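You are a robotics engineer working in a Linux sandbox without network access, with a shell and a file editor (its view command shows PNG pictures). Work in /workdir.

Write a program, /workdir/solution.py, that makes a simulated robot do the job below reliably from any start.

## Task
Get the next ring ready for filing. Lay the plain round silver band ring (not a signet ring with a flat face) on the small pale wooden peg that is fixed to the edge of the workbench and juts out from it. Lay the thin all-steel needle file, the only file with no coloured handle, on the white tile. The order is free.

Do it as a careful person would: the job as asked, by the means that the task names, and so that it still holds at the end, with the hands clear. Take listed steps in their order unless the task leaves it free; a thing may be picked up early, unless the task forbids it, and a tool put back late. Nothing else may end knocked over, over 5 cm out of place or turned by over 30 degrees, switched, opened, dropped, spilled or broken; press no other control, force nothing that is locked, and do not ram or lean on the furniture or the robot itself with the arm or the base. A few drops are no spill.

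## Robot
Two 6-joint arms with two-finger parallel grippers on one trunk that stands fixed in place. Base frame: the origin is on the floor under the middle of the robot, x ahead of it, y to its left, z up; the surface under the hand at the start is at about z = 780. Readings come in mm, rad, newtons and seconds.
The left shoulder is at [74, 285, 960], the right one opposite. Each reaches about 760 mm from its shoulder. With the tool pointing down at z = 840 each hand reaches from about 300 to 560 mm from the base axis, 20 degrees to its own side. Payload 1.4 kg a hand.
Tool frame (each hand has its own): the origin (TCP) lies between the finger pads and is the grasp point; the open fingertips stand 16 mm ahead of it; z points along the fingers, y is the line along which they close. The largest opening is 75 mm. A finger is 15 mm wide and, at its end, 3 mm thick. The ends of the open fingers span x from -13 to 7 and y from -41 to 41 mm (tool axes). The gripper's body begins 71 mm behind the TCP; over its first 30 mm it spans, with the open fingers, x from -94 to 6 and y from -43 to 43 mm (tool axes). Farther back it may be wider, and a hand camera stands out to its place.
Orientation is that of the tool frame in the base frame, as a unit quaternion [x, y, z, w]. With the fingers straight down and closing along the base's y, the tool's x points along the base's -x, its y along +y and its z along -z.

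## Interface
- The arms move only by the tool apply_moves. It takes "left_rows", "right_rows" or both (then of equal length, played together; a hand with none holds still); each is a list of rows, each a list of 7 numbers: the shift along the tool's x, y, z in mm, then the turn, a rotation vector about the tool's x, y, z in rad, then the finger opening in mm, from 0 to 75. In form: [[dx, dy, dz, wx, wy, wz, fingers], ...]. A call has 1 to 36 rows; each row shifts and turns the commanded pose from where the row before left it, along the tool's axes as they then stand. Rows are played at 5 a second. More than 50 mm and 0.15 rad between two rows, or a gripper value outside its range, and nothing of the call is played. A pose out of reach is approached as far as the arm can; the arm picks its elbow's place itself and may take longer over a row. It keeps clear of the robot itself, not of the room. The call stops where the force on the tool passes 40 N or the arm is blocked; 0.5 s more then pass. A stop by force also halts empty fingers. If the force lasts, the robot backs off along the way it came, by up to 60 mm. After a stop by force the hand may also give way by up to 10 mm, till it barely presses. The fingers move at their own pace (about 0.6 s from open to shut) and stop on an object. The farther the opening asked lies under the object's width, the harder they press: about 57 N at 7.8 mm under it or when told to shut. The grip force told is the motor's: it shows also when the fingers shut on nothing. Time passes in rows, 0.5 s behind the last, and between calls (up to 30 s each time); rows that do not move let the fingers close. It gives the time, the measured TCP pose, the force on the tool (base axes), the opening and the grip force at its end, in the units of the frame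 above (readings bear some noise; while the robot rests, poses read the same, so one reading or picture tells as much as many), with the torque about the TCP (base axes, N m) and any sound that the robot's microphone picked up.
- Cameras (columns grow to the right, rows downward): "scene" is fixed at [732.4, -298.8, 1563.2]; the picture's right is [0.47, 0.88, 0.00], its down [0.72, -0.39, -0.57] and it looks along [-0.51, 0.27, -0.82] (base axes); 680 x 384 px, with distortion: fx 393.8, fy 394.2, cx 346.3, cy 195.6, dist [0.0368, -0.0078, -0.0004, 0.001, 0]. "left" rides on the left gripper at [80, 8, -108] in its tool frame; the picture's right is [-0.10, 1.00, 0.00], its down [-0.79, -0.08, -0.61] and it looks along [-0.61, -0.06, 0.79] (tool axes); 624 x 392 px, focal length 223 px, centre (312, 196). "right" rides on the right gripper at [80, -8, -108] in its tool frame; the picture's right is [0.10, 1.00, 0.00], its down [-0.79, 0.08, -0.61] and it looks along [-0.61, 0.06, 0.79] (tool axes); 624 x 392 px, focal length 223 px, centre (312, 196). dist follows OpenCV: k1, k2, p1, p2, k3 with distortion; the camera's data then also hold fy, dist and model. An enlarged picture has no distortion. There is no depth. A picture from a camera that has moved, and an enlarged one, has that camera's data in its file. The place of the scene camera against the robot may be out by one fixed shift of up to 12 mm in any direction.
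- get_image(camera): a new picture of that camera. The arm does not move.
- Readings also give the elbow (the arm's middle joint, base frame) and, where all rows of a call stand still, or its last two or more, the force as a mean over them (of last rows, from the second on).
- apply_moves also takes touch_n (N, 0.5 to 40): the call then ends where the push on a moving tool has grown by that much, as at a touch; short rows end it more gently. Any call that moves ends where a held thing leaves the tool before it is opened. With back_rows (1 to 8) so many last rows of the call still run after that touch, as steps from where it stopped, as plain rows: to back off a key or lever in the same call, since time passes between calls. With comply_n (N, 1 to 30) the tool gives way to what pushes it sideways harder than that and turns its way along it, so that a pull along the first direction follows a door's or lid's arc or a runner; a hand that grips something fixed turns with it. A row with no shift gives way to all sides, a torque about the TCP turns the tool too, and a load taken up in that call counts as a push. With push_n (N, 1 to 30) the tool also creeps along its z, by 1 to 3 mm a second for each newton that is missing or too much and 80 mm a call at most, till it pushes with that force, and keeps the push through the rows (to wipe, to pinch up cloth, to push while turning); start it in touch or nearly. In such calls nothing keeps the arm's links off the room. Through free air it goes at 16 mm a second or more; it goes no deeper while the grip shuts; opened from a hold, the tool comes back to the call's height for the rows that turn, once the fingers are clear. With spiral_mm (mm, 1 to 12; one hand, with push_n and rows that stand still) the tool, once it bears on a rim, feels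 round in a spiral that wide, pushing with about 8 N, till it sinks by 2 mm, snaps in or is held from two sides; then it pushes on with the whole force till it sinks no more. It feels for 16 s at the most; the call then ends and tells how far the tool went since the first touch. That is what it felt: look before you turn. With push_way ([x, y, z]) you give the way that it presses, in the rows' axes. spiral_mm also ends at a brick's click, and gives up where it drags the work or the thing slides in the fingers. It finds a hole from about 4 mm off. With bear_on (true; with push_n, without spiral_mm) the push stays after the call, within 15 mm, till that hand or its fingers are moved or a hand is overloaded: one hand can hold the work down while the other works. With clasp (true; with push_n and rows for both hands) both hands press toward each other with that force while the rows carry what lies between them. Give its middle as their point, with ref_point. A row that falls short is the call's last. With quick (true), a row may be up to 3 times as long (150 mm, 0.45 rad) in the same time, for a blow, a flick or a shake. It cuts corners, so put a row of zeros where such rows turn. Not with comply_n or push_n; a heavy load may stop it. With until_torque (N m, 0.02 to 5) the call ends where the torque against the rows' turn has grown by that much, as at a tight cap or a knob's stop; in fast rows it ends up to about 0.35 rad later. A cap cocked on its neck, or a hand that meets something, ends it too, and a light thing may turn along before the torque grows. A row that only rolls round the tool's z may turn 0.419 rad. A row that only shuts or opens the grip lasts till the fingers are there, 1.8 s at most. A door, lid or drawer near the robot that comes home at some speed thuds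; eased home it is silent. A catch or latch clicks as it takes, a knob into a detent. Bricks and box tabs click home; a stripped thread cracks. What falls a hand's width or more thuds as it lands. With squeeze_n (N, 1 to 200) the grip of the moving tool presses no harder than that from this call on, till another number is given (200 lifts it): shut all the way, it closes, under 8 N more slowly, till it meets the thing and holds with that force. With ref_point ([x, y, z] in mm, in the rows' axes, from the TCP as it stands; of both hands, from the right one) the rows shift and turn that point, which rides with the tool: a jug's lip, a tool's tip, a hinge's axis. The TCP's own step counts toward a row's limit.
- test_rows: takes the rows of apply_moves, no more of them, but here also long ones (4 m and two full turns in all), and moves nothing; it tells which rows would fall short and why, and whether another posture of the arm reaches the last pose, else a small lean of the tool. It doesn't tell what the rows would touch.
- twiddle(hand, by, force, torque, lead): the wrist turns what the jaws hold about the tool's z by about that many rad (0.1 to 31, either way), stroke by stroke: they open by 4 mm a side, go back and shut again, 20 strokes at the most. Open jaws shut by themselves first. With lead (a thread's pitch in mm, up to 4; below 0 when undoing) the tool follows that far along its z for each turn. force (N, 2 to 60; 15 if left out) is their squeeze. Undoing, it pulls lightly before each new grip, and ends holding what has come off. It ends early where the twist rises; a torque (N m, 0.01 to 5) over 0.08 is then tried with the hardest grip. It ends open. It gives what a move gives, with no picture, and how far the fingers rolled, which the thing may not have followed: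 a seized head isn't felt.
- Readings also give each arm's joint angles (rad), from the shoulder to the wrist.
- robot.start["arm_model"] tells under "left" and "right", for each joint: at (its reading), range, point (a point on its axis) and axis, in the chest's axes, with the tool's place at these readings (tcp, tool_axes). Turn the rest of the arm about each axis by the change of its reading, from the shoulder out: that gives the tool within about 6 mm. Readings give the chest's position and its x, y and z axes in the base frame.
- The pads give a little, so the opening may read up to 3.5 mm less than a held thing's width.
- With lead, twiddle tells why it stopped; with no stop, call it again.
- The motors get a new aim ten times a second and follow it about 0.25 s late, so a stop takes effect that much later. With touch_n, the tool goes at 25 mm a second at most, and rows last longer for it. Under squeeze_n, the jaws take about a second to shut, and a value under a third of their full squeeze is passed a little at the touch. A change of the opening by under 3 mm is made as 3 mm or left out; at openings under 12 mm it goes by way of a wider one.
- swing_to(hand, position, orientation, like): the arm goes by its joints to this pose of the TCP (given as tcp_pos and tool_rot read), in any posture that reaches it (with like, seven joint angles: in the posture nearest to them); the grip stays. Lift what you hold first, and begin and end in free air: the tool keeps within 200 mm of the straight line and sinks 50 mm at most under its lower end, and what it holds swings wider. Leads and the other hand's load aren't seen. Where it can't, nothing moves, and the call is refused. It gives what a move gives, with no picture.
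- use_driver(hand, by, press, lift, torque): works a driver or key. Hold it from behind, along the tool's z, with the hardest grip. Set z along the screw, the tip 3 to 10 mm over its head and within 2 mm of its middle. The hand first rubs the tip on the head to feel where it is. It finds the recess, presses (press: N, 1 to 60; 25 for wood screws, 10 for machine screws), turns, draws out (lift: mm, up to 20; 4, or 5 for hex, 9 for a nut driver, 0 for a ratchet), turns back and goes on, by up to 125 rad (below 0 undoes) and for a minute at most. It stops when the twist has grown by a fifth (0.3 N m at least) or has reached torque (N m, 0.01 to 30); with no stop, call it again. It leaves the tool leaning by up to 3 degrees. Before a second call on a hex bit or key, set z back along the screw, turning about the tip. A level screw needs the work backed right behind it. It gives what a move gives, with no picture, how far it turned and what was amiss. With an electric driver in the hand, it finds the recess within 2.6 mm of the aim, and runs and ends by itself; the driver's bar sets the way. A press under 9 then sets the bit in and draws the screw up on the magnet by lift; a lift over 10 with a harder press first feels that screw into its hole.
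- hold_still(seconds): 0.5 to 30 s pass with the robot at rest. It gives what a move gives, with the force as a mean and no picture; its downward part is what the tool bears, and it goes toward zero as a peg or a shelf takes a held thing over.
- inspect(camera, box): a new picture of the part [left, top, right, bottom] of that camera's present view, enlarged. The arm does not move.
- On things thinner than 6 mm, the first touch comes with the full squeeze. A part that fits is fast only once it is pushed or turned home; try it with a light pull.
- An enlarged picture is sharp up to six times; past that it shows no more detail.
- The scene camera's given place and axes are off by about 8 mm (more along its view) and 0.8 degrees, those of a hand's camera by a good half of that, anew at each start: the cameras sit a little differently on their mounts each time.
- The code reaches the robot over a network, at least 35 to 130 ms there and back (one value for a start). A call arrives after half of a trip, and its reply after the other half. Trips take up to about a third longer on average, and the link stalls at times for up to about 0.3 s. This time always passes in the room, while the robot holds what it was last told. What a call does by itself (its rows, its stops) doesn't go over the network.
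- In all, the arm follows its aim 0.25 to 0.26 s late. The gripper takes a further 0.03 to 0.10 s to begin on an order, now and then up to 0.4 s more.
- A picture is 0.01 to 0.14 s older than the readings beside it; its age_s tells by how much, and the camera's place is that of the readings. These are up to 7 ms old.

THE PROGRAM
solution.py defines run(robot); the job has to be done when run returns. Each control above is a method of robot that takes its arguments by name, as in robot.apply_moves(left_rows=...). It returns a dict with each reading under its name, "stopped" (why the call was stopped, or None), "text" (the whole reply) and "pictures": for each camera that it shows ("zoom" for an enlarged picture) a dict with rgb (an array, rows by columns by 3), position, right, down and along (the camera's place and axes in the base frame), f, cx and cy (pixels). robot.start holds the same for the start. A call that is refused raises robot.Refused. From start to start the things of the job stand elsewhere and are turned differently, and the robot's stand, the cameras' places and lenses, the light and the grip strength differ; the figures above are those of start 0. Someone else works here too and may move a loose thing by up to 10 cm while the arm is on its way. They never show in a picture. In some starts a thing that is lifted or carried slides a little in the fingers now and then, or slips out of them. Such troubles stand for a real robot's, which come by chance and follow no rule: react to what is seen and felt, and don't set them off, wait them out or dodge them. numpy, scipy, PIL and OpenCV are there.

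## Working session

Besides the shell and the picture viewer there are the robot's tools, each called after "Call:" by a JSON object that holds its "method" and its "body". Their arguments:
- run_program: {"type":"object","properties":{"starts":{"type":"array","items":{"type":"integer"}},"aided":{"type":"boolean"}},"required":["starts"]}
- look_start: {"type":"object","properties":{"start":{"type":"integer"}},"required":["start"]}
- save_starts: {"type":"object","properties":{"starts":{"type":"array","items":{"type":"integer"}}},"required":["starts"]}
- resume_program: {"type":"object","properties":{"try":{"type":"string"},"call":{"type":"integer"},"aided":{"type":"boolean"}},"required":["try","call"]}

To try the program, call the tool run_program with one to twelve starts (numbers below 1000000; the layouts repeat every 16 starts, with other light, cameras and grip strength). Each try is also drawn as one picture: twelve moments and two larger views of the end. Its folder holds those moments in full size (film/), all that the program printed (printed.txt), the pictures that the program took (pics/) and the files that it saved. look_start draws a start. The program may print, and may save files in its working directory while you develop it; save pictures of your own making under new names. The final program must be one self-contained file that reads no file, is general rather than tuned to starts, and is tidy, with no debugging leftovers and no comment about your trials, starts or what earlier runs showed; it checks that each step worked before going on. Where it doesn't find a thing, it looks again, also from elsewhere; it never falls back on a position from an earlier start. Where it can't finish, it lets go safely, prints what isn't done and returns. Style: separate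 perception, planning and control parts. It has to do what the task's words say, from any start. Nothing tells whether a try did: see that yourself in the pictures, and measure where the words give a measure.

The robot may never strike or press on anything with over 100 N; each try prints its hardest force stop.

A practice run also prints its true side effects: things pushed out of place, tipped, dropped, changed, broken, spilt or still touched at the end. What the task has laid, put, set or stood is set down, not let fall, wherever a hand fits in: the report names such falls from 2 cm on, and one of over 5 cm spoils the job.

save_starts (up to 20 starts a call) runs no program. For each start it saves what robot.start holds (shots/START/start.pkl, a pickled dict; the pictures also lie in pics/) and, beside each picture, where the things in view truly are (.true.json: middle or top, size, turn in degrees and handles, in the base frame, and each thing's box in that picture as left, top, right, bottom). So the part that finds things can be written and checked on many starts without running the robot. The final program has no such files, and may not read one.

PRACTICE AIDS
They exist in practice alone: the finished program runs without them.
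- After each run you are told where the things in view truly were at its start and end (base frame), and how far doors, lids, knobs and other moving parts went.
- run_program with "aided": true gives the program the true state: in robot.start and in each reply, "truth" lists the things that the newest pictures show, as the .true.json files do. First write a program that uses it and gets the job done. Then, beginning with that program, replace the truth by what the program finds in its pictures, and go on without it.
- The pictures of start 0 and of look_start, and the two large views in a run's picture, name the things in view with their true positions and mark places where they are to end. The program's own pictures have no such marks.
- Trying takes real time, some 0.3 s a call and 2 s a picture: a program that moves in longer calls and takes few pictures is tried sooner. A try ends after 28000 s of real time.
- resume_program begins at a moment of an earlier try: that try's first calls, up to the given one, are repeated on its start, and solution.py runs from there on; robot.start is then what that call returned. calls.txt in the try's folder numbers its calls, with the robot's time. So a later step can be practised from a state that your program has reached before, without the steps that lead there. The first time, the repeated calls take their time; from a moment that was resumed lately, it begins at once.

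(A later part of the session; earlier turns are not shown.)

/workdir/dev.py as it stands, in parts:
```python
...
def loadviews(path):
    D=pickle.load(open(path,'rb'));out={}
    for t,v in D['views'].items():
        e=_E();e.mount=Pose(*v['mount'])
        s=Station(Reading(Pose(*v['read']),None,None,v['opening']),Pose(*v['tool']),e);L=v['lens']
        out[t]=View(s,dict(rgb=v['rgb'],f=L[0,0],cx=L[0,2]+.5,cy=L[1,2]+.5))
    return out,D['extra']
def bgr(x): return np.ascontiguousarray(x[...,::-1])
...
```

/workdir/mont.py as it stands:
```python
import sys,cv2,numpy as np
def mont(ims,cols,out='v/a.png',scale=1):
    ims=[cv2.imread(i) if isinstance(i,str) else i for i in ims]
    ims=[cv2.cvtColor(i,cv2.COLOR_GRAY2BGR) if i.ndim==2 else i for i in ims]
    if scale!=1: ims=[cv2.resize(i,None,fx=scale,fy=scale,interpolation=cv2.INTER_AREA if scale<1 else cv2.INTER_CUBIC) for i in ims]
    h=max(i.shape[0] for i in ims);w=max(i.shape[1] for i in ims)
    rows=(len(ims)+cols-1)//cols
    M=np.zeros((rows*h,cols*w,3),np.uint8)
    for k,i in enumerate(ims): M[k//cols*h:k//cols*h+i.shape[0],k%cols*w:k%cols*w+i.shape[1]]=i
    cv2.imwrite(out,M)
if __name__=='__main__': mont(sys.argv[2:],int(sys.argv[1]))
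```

```bash
cd /workdir; cat parts/40_planning.py parts/50_control.py
```

```text
# ======================================================================================
# Planning
# ======================================================================================

TIP_CORNERS = np.array([(-5.5, 0.0, 15.0), (6.0, 0.0, 15.0)])
CAMERA_PLACE = np.array([80.0, -8.0, -108.0])
SHOULDER = np.array([74.0, -285.0])
CHEST_FRONT, CHEST_TOP, CAMERA_ROOM = 160.0, 915.0, 28.0
TRAVEL_Z = BENCH_Z + 90


def hand_points(opening):
    """Points on the underside of the fingers and of the gripper's body, in the tool frame."""
    corners = np.array([(6.0, -30.0), (6.0, 15.0), (-5.5, 15.0), (-75.0, -64.0)])
    x, z = np.vstack([np.linspace(a, b, int(np.linalg.norm(b - a) / 1.5))
                      for a, b in zip(corners, corners[1:])]).T
    thickness = np.interp(z, (-54, -9, 15), (24, 7, 3))
    fingers = [np.c_[x, side * (opening / 2 + share * thickness), z]
               for side in (-1, 1) for share in (0, 0.5, 1)]
    body = itertools.product(np.linspace(-94, 6, 15), np.linspace(-44, 44, 15), [-71])
    return np.vstack(fingers + [list(body)])


def camera_is_free(pose):
    """The arm keeps itself off the robot's chest, but not its camera."""
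    x, _, z = pose.apply(CAMERA_PLACE)
    return np.hypot(max(x - CHEST_FRONT, 0), max(z - CHEST_TOP, 0)) > CAMERA_ROOM


def between(waypoints, stride=12.0, angle=0.1):
    """Poses along the straight lines through the waypoints, without the first."""
    poses = []
    for first, last in zip(waypoints, waypoints[1:]):
        way = last.minus(first)
        count = 1 + int(max(np.linalg.norm(way[:3]) / stride, np.linalg.norm(way[3:]) / angle))
        poses += [first.toward(last, (k + 1) / count) for k in range(count)]
    return poses


def route(start, goal):
    """Waypoints for the empty hand: back along the fingers, across above everything, and down."""
    def drawn_back(pose):
        fingers = pose.axes[:, 2]
        return Pose(pose.axes, pose.origin + fingers / fingers[2] * max(TRAVEL_Z - pose.origin[2], 0))

    return [drawn_back(start), drawn_back(goal), goal]


def viewpoints(place):
    """Sets of poses that show a place from left and right, the steepest views first."""
    bearing = np.degrees(np.arctan2(*(place - SHOULDER)[::-1]))
    for pitch, yaw in itertools.product((-25, -15, -5, 5, 15, 25), (bearing / 3, bearing)):
        axes = attitude(yaw, pitch)
        camera = axes @ CAMERA_PLACE
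        drop = TRAVEL_Z + camera[2] - BENCH_Z
        foot = place - heading(yaw)[:2] * drop * np.tan(np.radians(pitch + 20))
        feet = (foot + heading(yaw + 90)[:2] * aside for aside in (-45, 0, 45))
        yield [Pose(axes, [max(x, CHEST_FRONT + 55) - camera[0], y - camera[1], TRAVEL_Z])
               for x, y in feet]


class Clutter:
    """What stands in the way, as heights over the bench."""

    MARGINS, WEIGHTS = (0, 2, 4), (3.0, 1.0, 0.3)

    def __init__(self, grid, heights):
        self.grid = grid
        self.layers = [cv2.dilate(np.where(heights > 0, heights + margin, heights),
                                  grid.disc(margin)) for margin in self.MARGINS]

    def conflict(self, poses, points):
        """How deep the tool's points come into things, or near them; zero if they stay clear."""
        places = np.vstack([pose.apply(points) for pose in poses])
        heights = np.maximum(places[:, 2] - BENCH_Z, 0)
        return sum(weight * max((self.grid.sample(layer, places) - heights).max(), 0)
                   for weight, layer in zip(self.WEIGHTS, self.layers))


@dataclass
class Hold:
    """A way to stand over a thing, to take it or to leave it; height is the fingertips'."""
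    place: np.ndarray
    height: float
    yaw: float
    pitch: float
    opening: float
    cost: float

    @property
    def pose(self):
        axes = attitude(self.yaw, self.pitch)
        low, high = sorted(TIP_CORNERS @ axes.T, key=lambda corner: corner[2])
        pinch = np.r_[(0.75 * low + 0.25 * high)[:2], low[2]]
        return Pose(axes, above_bench(self.place, self.height) - pinch)


def freest_first(clutter, holds, shut):
    def cost(hold):
        points = np.vstack([hand_points(hold.opening), hand_points(shut)])
        return hold.cost + clutter.conflict([hold.pose], points)

    return sorted((hold for hold in holds if camera_is_free(hold.pose)), key=cost)


def ring_holds(clutter, place, base, pitch, openings):
    """Fingers round the band's outside, their tips just above what it lies on."""
    holds = [Hold(place, base + 1.8, yaw, pitch, opening,
                  abs(yaw - 25) / 40 + (openings[0] - opening) / 5)
             for yaw, opening in itertools.product(range(-60, 111, 10), openings)]
    return freest_first(clutter, holds, RING_WIDTH)


def file_holds(clutter, file, floor):
    """Fingers across the handle near the file's middle. They lean out, as far places need."""
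    holds = []
    for end, grip, pitch, opening in itertools.product((0, 180), (-12, -22, 8), (22, 30), (20, 14)):
        yaw = (file.yaw + end + 150) % 360 - 150
        cost = abs(yaw - 20) / 60 + abs(grip + 12) / 10 + (pitch - 22) / 4 + (20 - opening) / 6
        holds.append(Hold(file.along(grip), floor, yaw, pitch, opening, cost))
    return freest_first(clutter, holds, FILE_THICKNESS)


def tile_holds(clutter, tile, ahead, pitch):
    """Holds that lay a file, whose middle is ahead of the fingers, along the tile."""
    holds = []
    for yaw, short in itertools.product(range(-60, 91, 10), (0, 12)):
        way = heading(yaw)[:2]
        support = min(next(d for d in itertools.count() if tile.margin(tile.place + d * end) < 12)
                      for end in (way, -way))
        holds.append(Hold(tile.place - (ahead + short) * way, tile.height, yaw, pitch, 18,
                          abs(yaw - 10) / 20 - support / 20 + short / 2))
    return freest_first(clutter, holds, FILE_THICKNESS)


def carries(clutter, start, goal, load, levels, by_way_of=(0, 0, 0)):
    """Paths that bring the load over the goal with the TCP at one of the levels, the best first."""
    points = np.vstack([hand_points(RING_WIDTH)[::3], load])
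    found = []
    for level, (turn_from, turn_to) in itertools.product(
            levels, ((0, 0.5), (0.15, 0.5), (0, 1), (0.3, 0.7), (0.5, 1))):
        first, last = (pose.raised(level - pose.origin[2]) for pose in (start, goal))
        turned = Pose(last.axes, last.origin + by_way_of)
        path = [first, Pose(first.axes, first.toward(turned, turn_from).origin),
                Pose(last.axes, first.toward(turned, turn_to).origin), turned, last]
        poses = between(path, 5.0, 0.05)
        if all(camera_is_free(pose) for pose in poses):
            found.append((clutter.conflict(poses, points) + level / 10 + turn_to, path))
    return [path for _, path in sorted(found, key=lambda pair: pair[0])]


# ======================================================================================
# Control
# ======================================================================================

class Trouble(Exception):
    """A step didn't go as planned."""


def ask(robot, control, **arguments):
    try:
        return getattr(robot, control)(**arguments)
    except robot.Refused as refusal:
        raise Trouble(f"the robot refused {control}") from refusal


class Hand:
    """One arm as its readings know it. Rows add to the command, so that is kept track of."""

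    ROW_TURN, MOST_ROWS = 0.1, 36

    def __init__(self, robot, side):
        self.robot, self.side = robot, side
        self._note(robot.start)
        self.command, self.grip = self.pose, WIDE_OPEN

    def _note(self, reply):
        axes = Rotation.from_quat(reply[self.side + "_tool_rot"]).as_matrix()
        self.pose = Pose(axes, reply[self.side + "_tcp_pos"])
        self.joints = np.array(reply[self.side + "_joint angles"])
        self.opening = reply[self.side + "_grip_width"]

    @property
    def lead(self):
        """How far the command lies beyond where the hand has got to."""
        return self.command.origin - self.pose.origin

    def _rows(self, poses, grip):
        steps = (a.inverse() @ b for a, b in zip([self.command] + poses, poses))
        return {self.side + "_rows": [np.r_[step.origin, turn_vector(step.axes), grip].tolist()
                                      for step in steps]}

    def reaches(self, waypoints, grip):
        reply = ask(self.robot, "test_rows", **self._rows(waypoints, grip))
        return "every row is in reach" in reply["text"]

    def move(self, waypoints, grip=None, stride=25.0, pause=2, **options):
        """Go through the waypoints on straight lines. False if the arm stopped short."""
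        self.grip = self.grip if grip is None else grip
        waypoints = [self.command] + waypoints
        poses = between(waypoints, stride, self.ROW_TURN) + waypoints[-1:] * pause
        for k in range(0, len(poses), self.MOST_ROWS):
            part = poses[k:k + self.MOST_ROWS]
            reply = ask(self.robot, "apply_moves", **self._rows(part, self.grip), **options)
            self._note(reply)
            if reply["stopped"] or "out of reach" in reply["text"]:
                self.command = self.pose
                return False
            self.command = part[-1]
        return True


class Arm:
    """The working arm and its camera, in the corrected frame."""

    def __init__(self, robot):
        self.robot = robot
        self.hand = Hand(robot, SIDE)
        self.linkage = Linkage(robot.start)
        self.errors = ArmErrors(self.linkage)
        self.tracker = Tracker(self.errors)
        self.eye = None
        self.joints, self.travel = self.linkage.rest, np.zeros(6)
        self.residual = np.zeros(6)

    def _reading(self, pose):
        return Reading(pose, self.joints, self.travel, self.hand.opening)

    def _picture(self):
        return ask(self.robot, "get_image", camera=SIDE)["pictures"][SIDE]

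    def _station(self, reading, picture):
        reading.pose = camera_pose(picture) @ self.eye.told.inverse()
        station = Station(reading, self.errors.true_pose(reading), self.eye)
        station.overview = View(station, picture)
        return station

    @property
    def tool(self):
        return self.errors.true_pose(self._reading(self.hand.pose)).plus(self.residual)

    def drive(self, read_poses, **options):
        arrived = self.hand.move(read_poses, **options)
        joints = self.hand.joints[self.linkage.moving]
        change, self.joints = joints - self.joints, joints
        self.travel = np.where(np.abs(change) > 0.0025, np.sign(change), self.travel)
        return arrived

    def calibrate(self, read_poses):
        """Look from each pose, and find camera and arm errors. The views, or None if it failed."""
        readings, pictures = [], []
        for pose in read_poses:
            self.drive([pose], grip=WIDE_OPEN)
            readings.append(self._reading(self.hand.pose))
            pictures.append(self._picture())
        self.eye = Eye([reading.pose for reading in readings], pictures)
        self.errors.values = self.errors.MEAN.copy()
        stations = [self._station(*shot) for shot in zip(readings, pictures)]
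        views = [station.overview for station in stations]
        if not self.eye.calibrate(views):
            return None
        for view in views:
            view.mask_hand()
        return views if self.tracker.begin(stations) else None

    def look(self):
        """Take a whole picture where the hand rests, and learn from it where the hand is."""
        station = self._station(self._reading(self.hand.pose), self._picture())
        self.tracker.add(station)
        self.residual = station.tool.minus(self.errors.true_pose(station.reading))
        return station.overview

    def close_up(self, overview, place, radius, height=0.0):
        """An enlarged picture of the surroundings of a place, from where the overview was taken."""
        size = np.array(overview.shade.shape[::-1])
        pixels = overview.project([above_bench(place, height) + radius * heading(angle)
                                   for angle in range(0, 360, 30)])
        low, high = pixels.min(0), pixels.max(0)
        half = size / 2 * np.clip(((high - low) / size).max(), 1 / 6, 1)
        middle = np.clip((low + high) / 2, half, size - half)
        box = np.round(np.r_[middle - half, middle + half]).astype(int).tolist()
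        reply = ask(self.robot, "inspect", camera=SIDE, box=box)
        return View(overview.station, reply["pictures"]["zoom"])

    def _read_poses(self, poses):
        """The read poses for true ones, or None if the arm can't take them one after another."""
        joints, found = self.joints, []
        for pose in poses:
            solution = self.errors.read_pose(pose.plus(-self.residual), joints)
            if solution is None:
                return None
            found.append(solution[0])
            joints = solution[1]
        return found

    def reaches(self, poses, grip=WIDE_OPEN):
        read_poses = self._read_poses(poses)
        return read_poses is not None and self.hand.reaches(read_poses, grip)

    def first_reachable(self, holds):
        """The first hold that the hand gets to with some room for corrections, or None."""
        for hold in holds:
            room = [hold.pose.plus(np.array([x, 0, z, 0, 0, 0]))
                    for x, z in ((-5, -5), (5, -5), (5, 45))]
            if self.reaches(route(self.tool, hold.pose) + room, hold.opening):
                return hold
        return None

    def go(self, poses, **options):
        read_poses = self._read_poses(poses)
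        if read_poses is None or not self.drive(read_poses, **options):
            raise Trouble("the arm stopped short")

    def travel_to(self, pose, grip=WIDE_OPEN):
        """Take the empty hand to a pose. The fingers change only when they are clear."""
        first, *others = route(self.tool, pose)
        if self.tool.origin[2] < TRAVEL_Z - 15:
            self.go([first], pause=0)
        self.go(others, grip=grip)

    def nudge(self, step, **options):
        if not self.drive([self.hand.command.plus(step)], **{"stride": 6.0, "pause": 3, **options}):
            raise Trouble("the arm stopped short")

    def settle(self, pose, tolerance=0.8, rounds=5):
        """Work off what the soft joints leave of the way to a pose. The miss that remains."""
        for k in range(rounds):
            miss = pose.minus(self.tool)
            near = np.linalg.norm(miss[:3]) < tolerance and np.linalg.norm(miss[3:]) < 0.015
            if near or np.linalg.norm(self.hand.lead) > 14:
                break
            self.nudge(miss * (1.0 if k == 0 else 0.8))
        return np.linalg.norm(pose.minus(self.tool)[:3])

    def touch_down(self, pose):
        """Come down on a pose where something should bear the hand, till it does so lightly."""
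        stalls = 0
        for _ in range(20):
            miss = pose.minus(self.tool)
            if miss[2] > 6:
                raise Trouble("nothing is there to bear the hand")
            self.nudge(np.r_[0.6 * miss[:2], np.clip(miss[2] + 2, -6, -2), 0.5 * miss[3:]])
            stalled = pose.minus(self.tool)[2] - miss[2] < 0.7 and self.hand.lead[2] < -3.5
            stalls = stalls + 1 if stalled else 0
            if stalls >= (2 if miss[2] > -2.5 else 3):
                return -pose.minus(self.tool)[2]
        raise Trouble("the hand didn't come to rest")

    def ease_off(self):
        """Take the load off what the hand rests on."""
        self.nudge(np.r_[0, 0, -self.hand.lead[2], 0, 0, 0])

    def set_grip(self, opening, **options):
        self.drive([], grip=opening, pause=6, **options)
```

```bash
cd /workdir; cat parts/30_things.py
```

```text
# ======================================================================================
# Perception: the things on the bench
# ======================================================================================

RING_WIDTH, RING_HEIGHT, RIM_RADIUS, RIM_HEIGHT = 21.0, 9.0, 9.9, 8.0
FILE_LENGTH, HANDLE_LENGTH, FILE_THICKNESS = 140.0, 70.0, 3.2
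RING_SEEN, FILE_SEEN, PIN_SEEN, TILE_SEEN = 0.17, 0.24, 0.25, 23.0


def blend(views, grid, height):
    """The views' mean log colour as seen from above, and the cells where it is known."""
    total, weights = np.zeros(grid.shape + (3,), np.float32), np.zeros(grid.shape, np.float32)
    for view in views:
        detail = view.detail(grid, height)
        inside = cv2.distanceTransform((detail > 0.25).astype(np.uint8), cv2.DIST_L2, 3)
        weight = detail * np.minimum(inside * grid.step / 8, 1) ** 2
        total += view.plan(view.colour, grid, height, cv2.INTER_CUBIC) * weight[..., None]
        weights += weight
    known = weights > 0
    colour = total / np.maximum(weights, 1e-9)[..., None]
    if known.any():
        nearest = ndimage.distance_transform_edt(~known, return_distances=False,
                                                 return_indices=True)
        colour = colour[tuple(nearest)]
    return colour, known


def peaks(scores, grid, apart, count):
    """The places and values of the highest peaks that lie apart."""
    scores, found = scores.copy(), []
    for _ in range(count):
        row, column = np.unravel_index(scores.argmax(), scores.shape)
        found.append((grid.place((row, column)), float(scores[row, column])))
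        cv2.circle(scores, (int(column), int(row)), int(apart / grid.step), float(scores.min()), -1)
    return found


@dataclass
class Ring:
    """The band's middle, how high over the bench it lies, and how clearly it shows."""
    place: np.ndarray
    base: float
    score: float = 0.0

    @property
    def height(self):
        return self.base + RING_HEIGHT

    def cells(self, grid):
        x, y = grid.coordinates()
        return (np.hypot(x - self.place[0], y - self.place[1]) < RING_WIDTH / 2).astype(np.uint8)


def rim_score(ridges):
    """How well the brightness ridges of a circle's sectors make up one closed silver rim."""
    ordered = np.sort(0.4 * np.tanh(np.maximum(ridges, -0.1) / 0.4), axis=0)
    return (ordered.mean(0) + ordered[:len(ordered) // 2].mean(0)) / 2


def ring_candidates(views, grid, base, count=3):
    colour, known = blend(views, grid, base + RIM_HEIGHT)
    whiteness = colour.min(2)
    x, y = Grid.around((0, 0), RIM_RADIUS + 4, grid.step).coordinates()
    off_rim = np.abs(np.hypot(x, y) - RIM_RADIUS)
    sectors = np.floor(np.arctan2(y, x) / (2 * np.pi) * 12) % 12
    ridges = []
    for sector in range(12):
        rim, beside = (np.exp(-2 * (off_rim - d) ** 2) * (sectors == sector) for d in (0, 2))
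        ridges.append(cv2.filter2D(whiteness, -1, rim / rim.sum() - beside / beside.sum()))
    coloured = grid.blur(np.maximum(colourfulness(colour, known) - 0.4, 0), RIM_RADIUS / 2)
    whole = cv2.erode(np.ones(grid.shape, np.uint8), np.ones_like(sectors, np.uint8), borderValue=0)
    scores = (rim_score(np.array(ridges)) - coloured) * known * whole
    return [Ring(place, base, score) for place, score in peaks(scores, grid, RING_WIDTH / 2, count)]


def measure_ring(views, place, bases, reach=8.0):
    """The best ring near a place that lies at one of the heights."""
    grid = Grid.around(place, RIM_RADIUS + 4 + reach, 0.25)
    return max((ring_candidates(views, grid, base, 1)[0] for base in bases),
               key=lambda ring: ring.score)


@dataclass
class File:
    """The file's middle, its heading from handle to point, and as for the ring."""
    place: np.ndarray
    yaw: float
    base: float
    score: float = 0.0

    @property
    def height(self):
        return self.base + FILE_THICKNESS

    def along(self, distances):
        return self.place + np.multiply.outer(distances, heading(self.yaw)[:2])

    def cells(self, grid):
        ends = np.round(grid.cell(self.along(np.array([-0.5, 0.5]) * FILE_LENGTH))).astype(int)
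        line = cv2.line(np.zeros(grid.shape, np.uint8), *ends[:, ::-1].tolist(), 1)
        return cv2.dilate(line, grid.disc(FILE_THICKNESS / 2))


def file_scores(strip, step, share):
    """Scores for a file that points along the columns: a dark rod that goes on as a mottled blade.

    The strip's layers are the shade over the bench's usual one, and a penalty for colour. Only
    the given share of the file's length counts, around the shoulder between rod and blade.
    """
    def shifted(raster, across, along):
        return np.roll(raster, (-round(across / step), -round(along / step)), (0, 1))

    def blurred(raster, across, along):
        return cv2.GaussianBlur(raster, (0, 0), along / step, sigmaY=across / step)

    def flanks(raster):
        return np.array([shifted(raster, across, 0) for across in (-3.5, 3.5)])

    def means(raster, first, last, parts=1):
        length = (last - first) / parts
        smooth = cv2.blur(raster, (round(length / step), 1))
        return np.array([shifted(smooth, 0, first + (k + 0.5) * length) for k in range(parts)])

    def throughout(parts):
        return (parts.min(0) + parts.mean(0)) / 2

    shade, coloured = strip[..., 0], strip[..., 1]
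    core = blurred(shade, 0.6, 1.0)
    highlight = np.ones((int(2 / step) | 1, 1))
    matt = blurred(cv2.morphologyEx(blurred(shade, 0.2, 1.0), cv2.MORPH_OPEN, highlight), 0.6, 0.2)
    dark = np.clip(np.minimum(flanks(matt).min(0), 0.2) - matt, -0.1, 0.5) - coloured
    light = np.exp(shade - blurred(shade, 5.0, 5.0))
    rough = blurred(np.abs(blurred(light, 0.3, 0.4) - blurred(light, 0.3, 2.5)), 0.8, 1.0)
    mottled = np.clip(5 * (rough - flanks(rough).max(0)), -0.1, 0.4)
    pale = np.clip(core - flanks(core).max(0), -0.1, 0.35)
    cut = (np.maximum(pale, mottled) + mottled) / 2 - coloured
    butt, shoulder = -FILE_LENGTH / 2, HANDLE_LENGTH - FILE_LENGTH / 2
    rod = throughout(means(dark, shoulder - share * HANDLE_LENGTH, shoulder, 3))
    rod -= np.maximum(means(dark, butt - 14, butt)[0], 0)
    blade = throughout(means(cut, shoulder, shoulder + share * 48, 3))
    change = np.diff(means(core, shoulder - 8, shoulder + 8, 2), axis=0)[0]
    return np.sqrt(np.maximum(rod, 0) * np.maximum(blade, 0)) * (0.6 + 0.5 * np.tanh(change / 0.6))


def colourfulness(colour, known):
    """How far each cell's hue is from that of the surroundings at large."""
    if not known.any():
        return np.zeros(known.shape, np.float32)
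    tint = colour - np.median(colour[known][::7], axis=0)
    return tint.max(2) - tint.min(2)


def file_candidates(views, centre, reach, yaws, step, base=0.0):
    """The best file for each of the headings, with its middle within reach of the centre.

    Of a file that lies on something, the ends hang over into shadow and aren't judged.
    """
    grid = Grid.around(centre, reach + FILE_LENGTH / 2 + 16, step)
    colour, known = blend(views, grid, base + FILE_THICKNESS / 2)
    frame = Grid.around((0, 0), (reach + 8, reach + FILE_LENGTH / 2 + 16), step)
    across, along = frame.coordinates()
    if not known.any():
        return []
    coloured = cv2.dilate(grid.blur(colourfulness(colour, known), 1.0), grid.disc(3))
    shade = colour.mean(2)
    layers = np.dstack([shade - np.median(shade[known]), np.clip(coloured - 0.6, 0, 0.5)])
    found = []
    for yaw in yaws:
        cos, sin, _ = heading(yaw).astype(np.float32)
        dx, dy = along * cos - across * sin, along * sin + across * cos
        rows, columns = (d / step + int(n) // 2 for d, n in zip((dx, dy), grid.shape))
        strip = cv2.remap(layers, columns, rows, cv2.INTER_LINEAR, None, cv2.BORDER_REPLICATE)
        allowed = cv2.remap(known.astype(np.uint8), columns, rows, cv2.INTER_NEAREST)
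        scores = file_scores(strip, step, 0.5 if base else 1.0)
        scores *= allowed * (np.hypot(across, along) <= reach)
        best = np.unravel_index(scores.argmax(), scores.shape)
        found.append(File(np.add(centre, (dx[best], dy[best])), yaw, base, float(scores[best])))
    return sorted(found, key=lambda file: -file.score)


def measure_file(views, guess, reach=8.0, swing=4.0):
    yaws = guess.yaw + np.arange(-swing, swing + 0.1, 0.5)
    return (file_candidates(views, guess.place, reach, yaws, 0.4, guess.base) or [None])[0]


def find_files(views, centre, reach, base=0.0, count=3):
    """The likeliest files that lie apart from each other."""
    distinct = []
    for file in file_candidates(views, centre, reach, np.arange(0, 360, 1.5), 1.0, base):
        if all(np.linalg.norm(file.place - other.place) > 20 for other in distinct):
            distinct.append(file)
    files = (measure_file(views, file, swing=1.5) for file in distinct[:2 * count])
    return sorted(filter(None, files), key=lambda file: -file.score)[:count]


def mismatch(views, grid, heights):
    """For each height, how badly the views agree that the cells lie at this height."""
    patterns = []
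    for view in views:
        pixel = (view.station.camera.origin[2] - BENCH_Z) / view.lens[0, 0]

        def blur(raster, sigma):
            return cv2.GaussianBlur(raster, (0, 0), sigma / pixel)

        grain = blur(view.shade, 0.6) - blur(view.shade, 3.5)
        grain /= np.sqrt(blur(grain * grain, 2.0) + 0.02 ** 2)
        colour = view.colour
        tint = colour[..., :2] - colour[..., 2:]
        patterns.append(np.dstack([grain, 3 * blur(np.dstack([tint, view.shade / 4]), 1.0)]))
    costs = []
    for height in heights:
        plans = [(view.plan(pattern, grid, height), view.covers(grid, height))
                 for view, pattern in zip(views, patterns)]
        total, count = (np.full(grid.shape, start, np.float32) for start in (0.3, 0.5))
        for (first, in_first), (second, in_second) in itertools.combinations(plans, 2):
            squares, both = (first - second) ** 2, in_first & in_second
            hue = squares[..., 1] + squares[..., 2] + squares[..., 3]
            total += (np.minimum(squares[..., 0], 1) + 0.7 * np.minimum(hue, 1)) * both
            count += both
        costs.append(grid.blur(total / count, 1.0))
    return np.array(costs)


def smoothest_levels(costs, step_cost=0.3, jump_cost=0.8):
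    """Semi-global matching: each cell's cheapest level, with a price on changes of level."""
    totals = np.zeros_like(costs)
    for axis, way in itertools.product((1, 2), (1, -1)):
        path = 0 * np.moveaxis(costs, axis, 0)[0]
        for cost, total in zip(*(np.moveaxis(a, axis, 0)[::way] for a in (costs, totals))):
            path -= path.min(0)
            entry = np.minimum(path, jump_cost)
            entry[1:] = np.minimum(entry[1:], path[:-1] + step_cost)
            entry[:-1] = np.minimum(entry[:-1], path[1:] + step_cost)
            path = cost + entry
            total += path
    return totals.argmin(0)


def find_relief(views, grid):
    """How high things stand over the bench in each cell.

    Coloured plastic has no grain to match, so it is filled up to the height of its edges.
    """
    levels = np.arange(0, 52, 2.0)
    costs = mismatch(views, grid, levels)
    costs[0] -= 0.05
    heights = levels[smoothest_levels(costs)].astype(np.float32)
    heights = cv2.morphologyEx(heights, cv2.MORPH_OPEN, grid.disc(2.0))
    coloured = ndimage.binary_fill_holes(colourfulness(*blend(views, grid, 10.0)) > 0.6)
    plastic, count = ndimage.label(ndimage.binary_opening(coloured, grid.disc(2.0)))
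    for label in range(1, count + 1):
        heights[plastic == label] = max(np.percentile(heights[plastic == label], 88), 12)
    wide = cv2.morphologyEx(heights, cv2.MORPH_OPEN, grid.disc(4.0))
    return np.maximum(np.minimum(heights, 12), wide)


@dataclass
class Edge:
    """The bench's near edge, as x = offset + slope * y."""
    offset: float
    slope: float

    def inside(self, x, y):
        """How far in from the edge a place lies."""
        return x - self.offset - self.slope * y


def find_edge(views, grid):
    """The line behind which the views agree on the bench's level, and before which they don't."""
    cost = mismatch(views, grid, [0.0])[0]
    x, y = grid.coordinates()
    best = (-np.inf, None)
    for slope in np.arange(-0.2, 0.201, 0.01):
        places = np.stack(np.broadcast_arrays(x + slope * (y - y.mean()), y), axis=-1)
        profile = grid.sample(cost, places, outside=0.6).mean(1)
        steps = -ndimage.gaussian_filter1d(profile, 4 / grid.step, order=1)
        edge = Edge(float(x[steps.argmax(), 0] - slope * y.mean()), slope)
        best = max(best, (steps.max(), edge), key=lambda pair: pair[0])
    return best[1]


@dataclass
class Top:
    """A level face: its outline and its height over the bench."""
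    outline: np.ndarray
    height: float

    @property
    def place(self):
        moments = cv2.moments(self.outline.astype(np.float32))
        return np.array([moments["m10"], moments["m01"]]) / moments["m00"]

    def cells(self, grid):
        mask = np.zeros(grid.shape, np.uint8)
        return cv2.fillPoly(mask, [np.round(grid.cell(self.outline)[:, ::-1]).astype(np.int32)], 1)

    @property
    def area(self):
        return cv2.contourArea(self.outline.astype(np.float32))

    def margin(self, place):
        """How far inside the outline a place lies."""
        return cv2.pointPolygonTest(self.outline.astype(np.float32), tuple(map(float, place)), True)


def pin_candidates(views, grid, edge, count=3):
    """Places and heights of narrow faces that jut out over the bench's edge."""
    levels = np.arange(2, 28, 2.0)
    costs = np.array([grid.blur(cost, 3.5) for cost in mismatch(views, grid, levels)])
    aside = round(22 / grid.step)
    beside = np.pad(costs, ((0, 0), (0, 0), (aside, aside)))
    scores = np.minimum(beside[..., :-2 * aside], beside[..., 2 * aside:]) - costs
    scores *= np.abs(edge.inside(*grid.coordinates()) + 7) < 5
    return [(place, levels[scores[(slice(None), *np.round(grid.cell(place)).astype(int))].argmax()],
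             score) for place, score in peaks(scores.max(0), grid, 25, count)]


def trace_outline(views, centre, height, radii=np.arange(5, 30, 0.25), spokes=120):
    """The closed line round a centre along which all views show an edge at this height."""
    ways = np.array([heading(angle)[:2] for angle in np.arange(spokes) * 360 / spokes])
    places = centre + ways[:, None] * radii[:, None]
    grid = Grid.around(centre, radii[-1] + 2, radii[1] - radii[0])
    strengths = []
    for view in views:
        colour = grid.blur(view.plan(view.colour, grid, height), 0.4)
        slopes = np.sqrt(sum((slope ** 2).mean(2) for slope in np.gradient(colour, axis=(0, 1))))
        strengths.append(grid.sample(0.3 * np.tanh(slopes / grid.step / 0.3), places))
    gain = (np.mean(strengths, axis=0) + np.min(strengths, axis=0)) / 2
    bend = 0.15 * np.log(radii / radii[:, None]) ** 2 * spokes / (2 * np.pi)
    total, sources = np.zeros(len(radii)), []
    for spoke in np.arange(3 * spokes) % spokes:
        sources.append((total - bend).argmax(1))
        total = (total - bend).max(1) + gain[spoke]
    chosen = [total.argmax()]
    for source in sources[:0:-1]:
        chosen.append(source[chosen[-1]])
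    lap = np.arange(spokes), np.array(chosen[::-1][spokes:2 * spokes])
    return Top(places[lap], height)


def level_of(views, top, heights):
    """The height at which the views agree best on a face."""
    grid = Grid.around(top.place, np.abs(top.outline - top.place).max(0) + 4, 0.5)
    return float(heights[mismatch(views, grid, heights)[:, top.cells(grid) > 0].mean(1).argmin()])


def measure_pin(views, place, height):
    for _ in range(2):
        pin = trace_outline(views, place, height)
        place, height = pin.place, level_of(views, pin, height + np.arange(-3, 3.1, 0.5))
    return trace_outline(views, place, height)


def find_tile(views, grid, height=6.0):
    """The widest pale face that has an edge all round, in light or in shadow."""
    colour, known = blend(views, grid, height)
    if not known.any():
        return None
    shade = cv2.morphologyEx(grid.blur(colour.mean(2), 1.0), cv2.MORPH_CLOSE, grid.disc(5))
    edges = cv2.morphologyEx(shade, cv2.MORPH_GRADIENT, grid.disc(2))
    plain = known & (grid.blur(colourfulness(colour, known), 1.0) < 0.45)
    plain = cv2.morphologyEx(plain.astype(np.uint8), cv2.MORPH_CLOSE, grid.disc(5))
    found = [(TILE_SEEN, None)]
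    for level in np.median(shade[known]) + np.arange(0.1, 0.8, 0.05):
        pale = cv2.morphologyEx(plain * (shade > level), cv2.MORPH_OPEN, grid.disc(8))
        for contour in cv2.findContours(pale, cv2.RETR_EXTERNAL, cv2.CHAIN_APPROX_NONE)[0]:
            face = Top(grid.place(contour[:, 0, ::-1]), height)
            if 4000 < face.area < 12000:
                edged = np.minimum(grid.sample(edges, face.outline) / 0.25, 1).mean()
                found.append((edged * face.margin(face.place), face))
    return max(found, key=lambda pair: pair[0])[1]
```

```bash
cd /workdir; cat runs/012_start19/log.txt | cut -c1-260; ls runs/012_start19 runs/012_start19/film; cat exp/hook.py; cat dev.py
```

```text
[13 c11 v5] calibrated True [-3.4 -2.7  5.7] [489, 281, 152, 396, 545, 251, 431, 293, 237, 116]
[33 c29 v11] ring guesses [(([ 206.5, -125. ]), 0, 0.32), (([ 314. , -144.5]), 0, 0.13), (([ 201.5, -171. ]), 0, 0.12)]
[33 c29 v11] file guesses [(([ 239.9, -114.1]), (107.0), 0.47), (([372.4, 106.8]), (87.5), 0.2), (([ 478.2, -408. ]), (181.0), 0.18), (([525.9, -94.7]), (272.0), 0.14)]
[58 c39 v17] pin [ 193. -165.] 12.0 0.650 (([ 194.7, -168.9]), 11.5, 719.779)
[65 c49 v23] measured Ring(place=([ 206.2, -125.2]), base=(-2.0), score=0.360)
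[65 c49 v23] ring Ring(place=([ 206.2, -125.2]), base=(-2.0), score=0.360)
[65 c51 v23] holds [(20, -25, 33, 0.0), (20, -25, 42, (0.3))]
[68 c54 v25] sight ring Ring(place=([ 206.2, -125.5]), base=0.0, score=0.366) [ 0.  -0.2]
[77 c59 v25] settled 13 [-0.3 -1.1  0.8]
[77 c61 v27] sight ring Ring(place=([ 206. , -125.5]), base=0.0, score=0.362) [-0.2  0. ]
[85 c66 v27] settled 0 [-0.9 -0.7  0.6]
[88 c67 v27] grip 20.6 [-1.1 -0.5  0.6]
[94 c72 v27] !! chaos drop ring [ 217.7 -160.1  815.8]
[94 c72 v27] trouble dropped 0.0
[107 c85 v33] measured Ring(place=([ 203.9, -170.5]), base=(5.5), score=0.038)
[107 c85 v33] ring None
[107 c85 v33] ring guesses [(([ 226. , -136.5]), 0, 0.38), (([ 226.7, -139.4]), 11.5, 0.14), (([281., -59.]), 0, 0.11)]
[116 c95 v39] measured Ring(place=([ 226.2, -136.5]), base=(-0.5), score=0.369)
[116 c95 v39] ring Ring(place=([ 226.2, -136.5]), base=(-0.5), score=0.369)
[116 c97 v39] holds [(20, -25, 33, (0.3)), (20, -25, 42, (0.3))]
[120 c100 v41] sight ring Ring(place=([ 226.5, -136.2]), base=0.0, score=0.374) [0.2 0.2]
[129 c105 v41] settled 13 [ 0.3 -0.5  0.6]
[129 c107 v43] sight ring Ring(place=([ 226. , -136.8]), base=0.0, score=0.361) [-0.5 -0.5]
[136 c111 v43] settled 0 [ 0.  -0.2  0.3]
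[138 c112 v43] grip 20.2 [ 0.5  0.2 -0.1]
[138 c113 v43] carry [([ 229.2, -135.6,  818.3]), ([ 229.2, -135.6,  818.3]), ([ 224.1, -151.6,  818.3]), ([ 218.9, -167.7,  818.3]), ([ 197.9, -167.7,  818.3])]
[142 c117 v45] sight ring Ring(place=([ 196.2, -172.6]), base=(18.867), score=0.220) [ 0.  -1.5]
[157 c127 v45] touch -0.102 [-0.8 -0.9  0.1] 20.2
[169 c140 v51] measured Ring(place=([ 194.9, -166.1]), base=(11.5), score=0.381)
[169 c140 v51] ring Ring(place=([ 194.9, -166.1]), base=(11.5), score=0.381)
[178 c150 v57] measured File(place=([ 240.3, -114. ]), yaw=(107.5), base=0.0, score=0.467)
[178 c150 v57] file File(place=([ 240.3, -114. ]), yaw=(107.5), base=0.0, score=0.467)
[178 c152 v57] holds [((107.5), 22, 20, (0.0)), (10, 22, 18, (3.2))]
[184 c155 v59] sight file File(place=([ 239.8, -113.8]), yaw=(106.5), base=0.0, score=0.438) [-0.5  0.3]
[188 c158 v61] sight file File(place=([ 239.8, -113.8]), yaw=(106.5), base=0.0, score=0.436) [-0.5  0.3]
[196 c163 v61] touch 0.256 [ 0.3 -0.2 -0.3]
[198 c164 v61] grip 1.9 [-0.3 -0.4 -0.3]
[209 c169 v61] !! chaos drop file [ 405.  -109.7  830.4]
[209 c169 v61] trouble dropped 0.0
[221 c182 v67] measured File(place=([ 423.3, -111.5]), yaw=(98.5), base=0.0, score=0.003)
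[221 c182 v67] measured File(place=([ 421. , -117.4]), yaw=(99.0), base=12.0, score=0.004)
[221 c182 v67] file None
[221 c182 v67] file guesses [(([ 419.7, -105.3]), (11.0), 0.37), (([373. , 106.2]), (87.5), 0.23), (([ 464.1, -250.4]), (274.5), 0.22), (([526.8, -83.2]), (81.0), 0.15)]
[238 c192 v73] measured File(place=([ 419.6, -104.5]), yaw=(11.0), base=0.0, score=0.409)
[238 c192 v73] file File(place=([ 419.6, -104.5]), yaw=(11.0), base=0.0, score=0.409)
[238 c194 v73] holds [((11.0), 22, 20, (0.0)), (10, 22, 18, (3.2))]
[242 c197 v75] sight file File(place=([ 419.5, -106.2]), yaw=(11.0), base=0.0, score=0.133) [-0.1 -1.6]
[249 c202 v77] sight file File(place=([ 419.7, -104.9]), yaw=(10.5), base=0.0, score=0.138) [ 0.1 -0.4]
[259 c208 v77] touch 0.183 [-1.7 -1.5 -0.2]
[261 c209 v77] grip 1.9 [-1.9 -1.1 -0.2]
[261 c210 v77] carry [([ 407.1, -106.5,  828.3]), ([ 407.1, -106.5,  828.3]), ([483.8, -98.7, 828.3]), ([560.6, -90.9, 828.3]), ([560.6, -90.9, 828.3])]
[267 c213 v78] tile seen (([571.2, -91.6]), 5512.999) 1.9
[277 c219 v78] touch 1.026 [-0.2 -0.6 -1. ] 1.9
[278 c220 v78] eased [ 1.3  0.3 -5.6]
[290 c233 v84] tile [575.6 -89.5] 6126.499
[290 c233 v84] measured File(place=([574.3, -90.5]), yaw=(11.5), base=6.0, score=0.443)
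[290 c233 v84] file File(place=([574.3, -90.5]), yaw=(11.5), base=6.0, score=0.443)
[301 c243 v90] measured Ring(place=([ 195.2, -165.9]), base=(11.5), score=0.378)
[301 c243 v90] ring Ring(place=([ 195.2, -165.9]), base=(11.5), score=0.378)
[305 c244 v90] cpu 72.798
runs/012_start19:
calls.pkl
calls.txt
film
film.png
log.txt
pics
printed.txt
solution.py
views.pkl

runs/012_start19/film:
00_0s.png
01_17s.png
02_49s.png
03_66s.png
04_82s.png
05_105s.png
06_125s.png
07_155s.png
08_184s.png
09_216s.png
10_271s.png
11_305s.png


import pickle,time,traceback,re
np.set_printoptions(precision=1,suppress=True,linewidth=200)
_L=[];_V=[];_R=[None]
def LOG(*a):
    t=' '.join(str(x) for x in a);t=re.sub(r'np\.float\d+|array','',t);t=re.sub(r'(\d\.\d{3})\d+',r'\1',t)
    _L.append('[%.0f c%d v%d] %s'%(_R[0].t,len(_R[0].calls),len(_V),t))
class Rec:
    def __init__(s,robot):
        s.r=robot;s.start=robot.start;s.Refused=robot.Refused;s.calls=[];s.t=0
    def __getattr__(s,name):
        f=getattr(s.r,name)
        def g(**kw):
            try: d=f(**kw)
            except s.Refused as e: LOG('!! refused',name,e);raise
            s.t=d.get('time',s.t);s.calls.append((name,kw,{k:v for k,v in d.items() if k!='pictures'}))
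            if name=='apply_moves' and (d['stopped'] or 'out of reach' in d['text'] or 'sound' in d['text'] or 'heard' in d['text']): LOG('!!',d['stopped'],[l for l in d['text'].split('\n') if not re.match(r'(left|right|chest|time)',l)])
            return d
        return g
_vi=View.__init__
def _vinit(s,*a): _vi(s,*a);_V.append(s)
View.__init__=_vinit
_run=run
_ji=Scout.__init__;_J=[]
def _jinit(s,*a): _ji(s,*a);_J.append(s)
Scout.__init__=_jinit
def run(robot):
    _L.clear();_V.clear();_J.clear();r=_R[0]=Rec(robot);t0=time.process_time()
    try: _run(r)
    except Exception: LOG(traceback.format_exc());print(traceback.format_exc()[-300:])
    LOG('cpu',time.process_time()-t0)
    open('log.txt','w').write('\n'.join(_L)+'\n')
    out={}
    for t,v in enumerate(_V[:130]):
        st=v.station
        out[t]=dict(rgb=v.rgb,lens=v.lens,tool=(st.tool.axes,st.tool.origin),mount=(st.eye.mount.axes,st.eye.mount.origin),opening=st.reading.opening,read=(st.reading.pose.axes,st.reading.pose.origin))
    j=_J[0];ex={k:(dict(vars(v)) if hasattr(v,'__dict__') else v) for k,v in vars(j).items() if k in('pin','tile','ring','file','edge','relief')}
    pickle.dump(dict(views=out,extra=ex),open('views.pkl','wb'))
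    pickle.dump(dict(start={k:v for k,v in r.start.items() if k!='pictures'},calls=r.calls),open('calls.pkl','wb'))
import glob,pickle,sys,time
src=''.join(open(f).read() for f in sorted(glob.glob('/workdir/parts/*.py')))
exec(compile(src,'sol','exec'))
from mont import mont
np.set_printoptions(precision=2,suppress=True,linewidth=200)
class _E: calibrated=True
def loadviews(path):
    D=pickle.load(open(path,'rb'));out={}
    for t,v in D['views'].items():
        e=_E();e.mount=Pose(*v['mount'])
        s=Station(Reading(Pose(*v['read']),None,None,v['opening']),Pose(*v['tool']),e);L=v['lens']
        out[t]=View(s,dict(rgb=v['rgb'],f=L[0,0],cx=L[0,2]+.5,cy=L[1,2]+.5))
    return out,D['extra']
def bgr(x): return np.ascontiguousarray(x[...,::-1])
def gray(x,lo=None,hi=None):
    lo=np.percentile(x,1) if lo is None else lo;hi=np.percentile(x,99.7) if hi is None else hi
    return np.clip((x-lo)/(hi-lo+1e-9)*255,0,255).astype(np.uint8)
```

View /workdir/runs/012_start19/film.png

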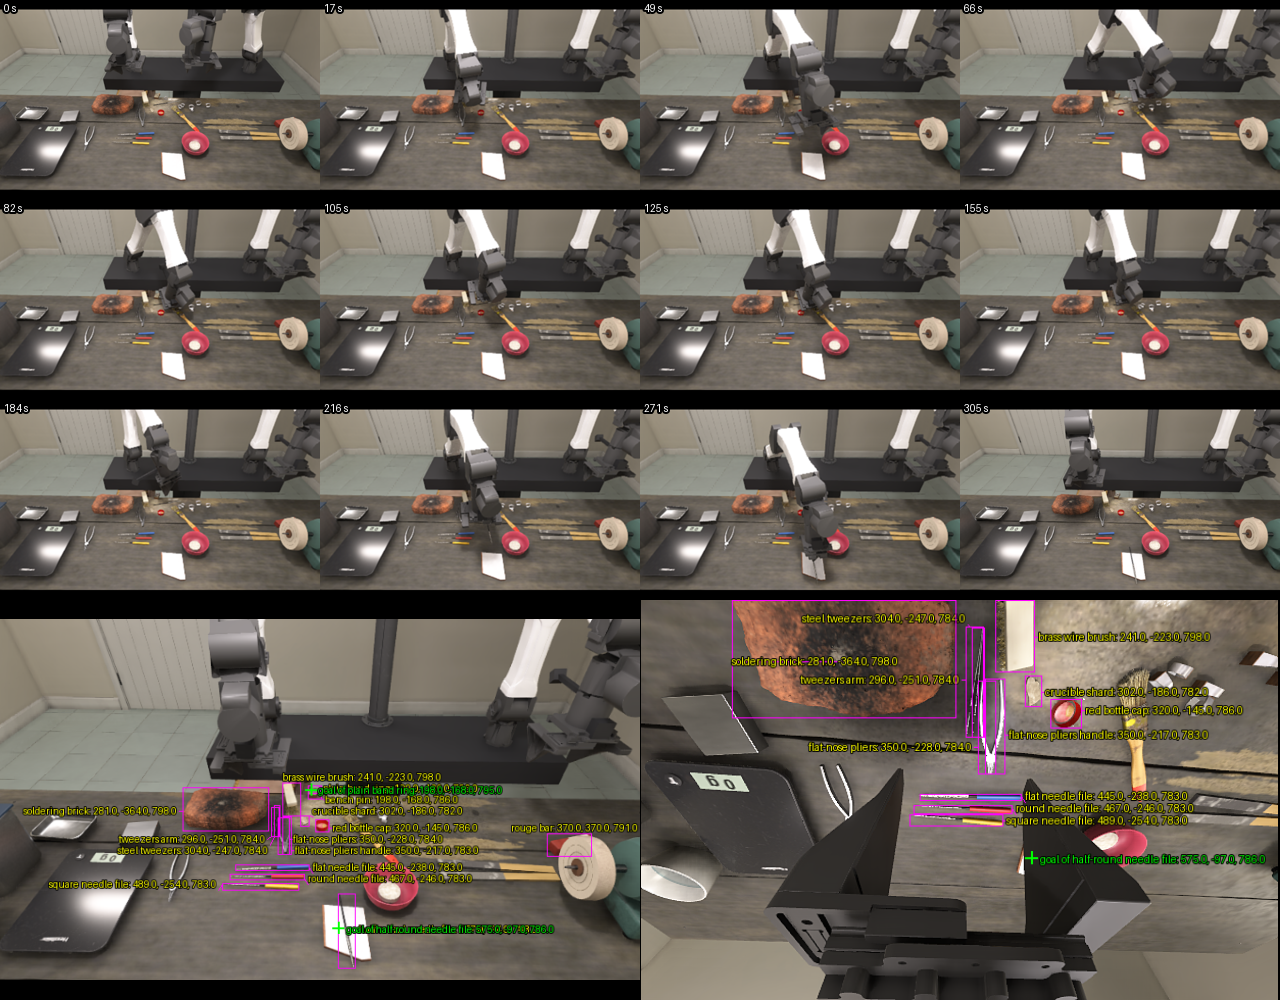

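```bash
cd /workdir; cat mont.py; python3 -c "
from dev import *
V,E=loadviews('runs/012_start19/views.pkl')
mont([bgr(V[k].rgb) for k in (18,20,22,34,36,38,46,48,50,85,87,89)],3)
"; cat runs/012_start19/printed.txt
```

```text
import sys,cv2,numpy as np
def mont(ims,cols,out='v/a.png',scale=1):
    ims=[cv2.imread(i) if isinstance(i,str) else i for i in ims]
    ims=[cv2.cvtColor(i,cv2.COLOR_GRAY2BGR) if i.ndim==2 else i for i in ims]
    if scale!=1: ims=[cv2.resize(i,None,fx=scale,fy=scale,interpolation=cv2.INTER_AREA if scale<1 else cv2.INTER_CUBIC) for i in ims]
    h=max(i.shape[0] for i in ims);w=max(i.shape[1] for i in ims)
    rows=(len(ims)+cols-1)//cols
    M=np.zeros((rows*h,cols*w,3),np.uint8)
    for k,i in enumerate(ims): M[k//cols*h:k//cols*h+i.shape[0],k%cols*w:k%cols*w+i.shape[1]]=i
    cv2.imwrite(out,M)
if __name__=='__main__': mont(sys.argv[2:],int(sys.argv[1]))
```

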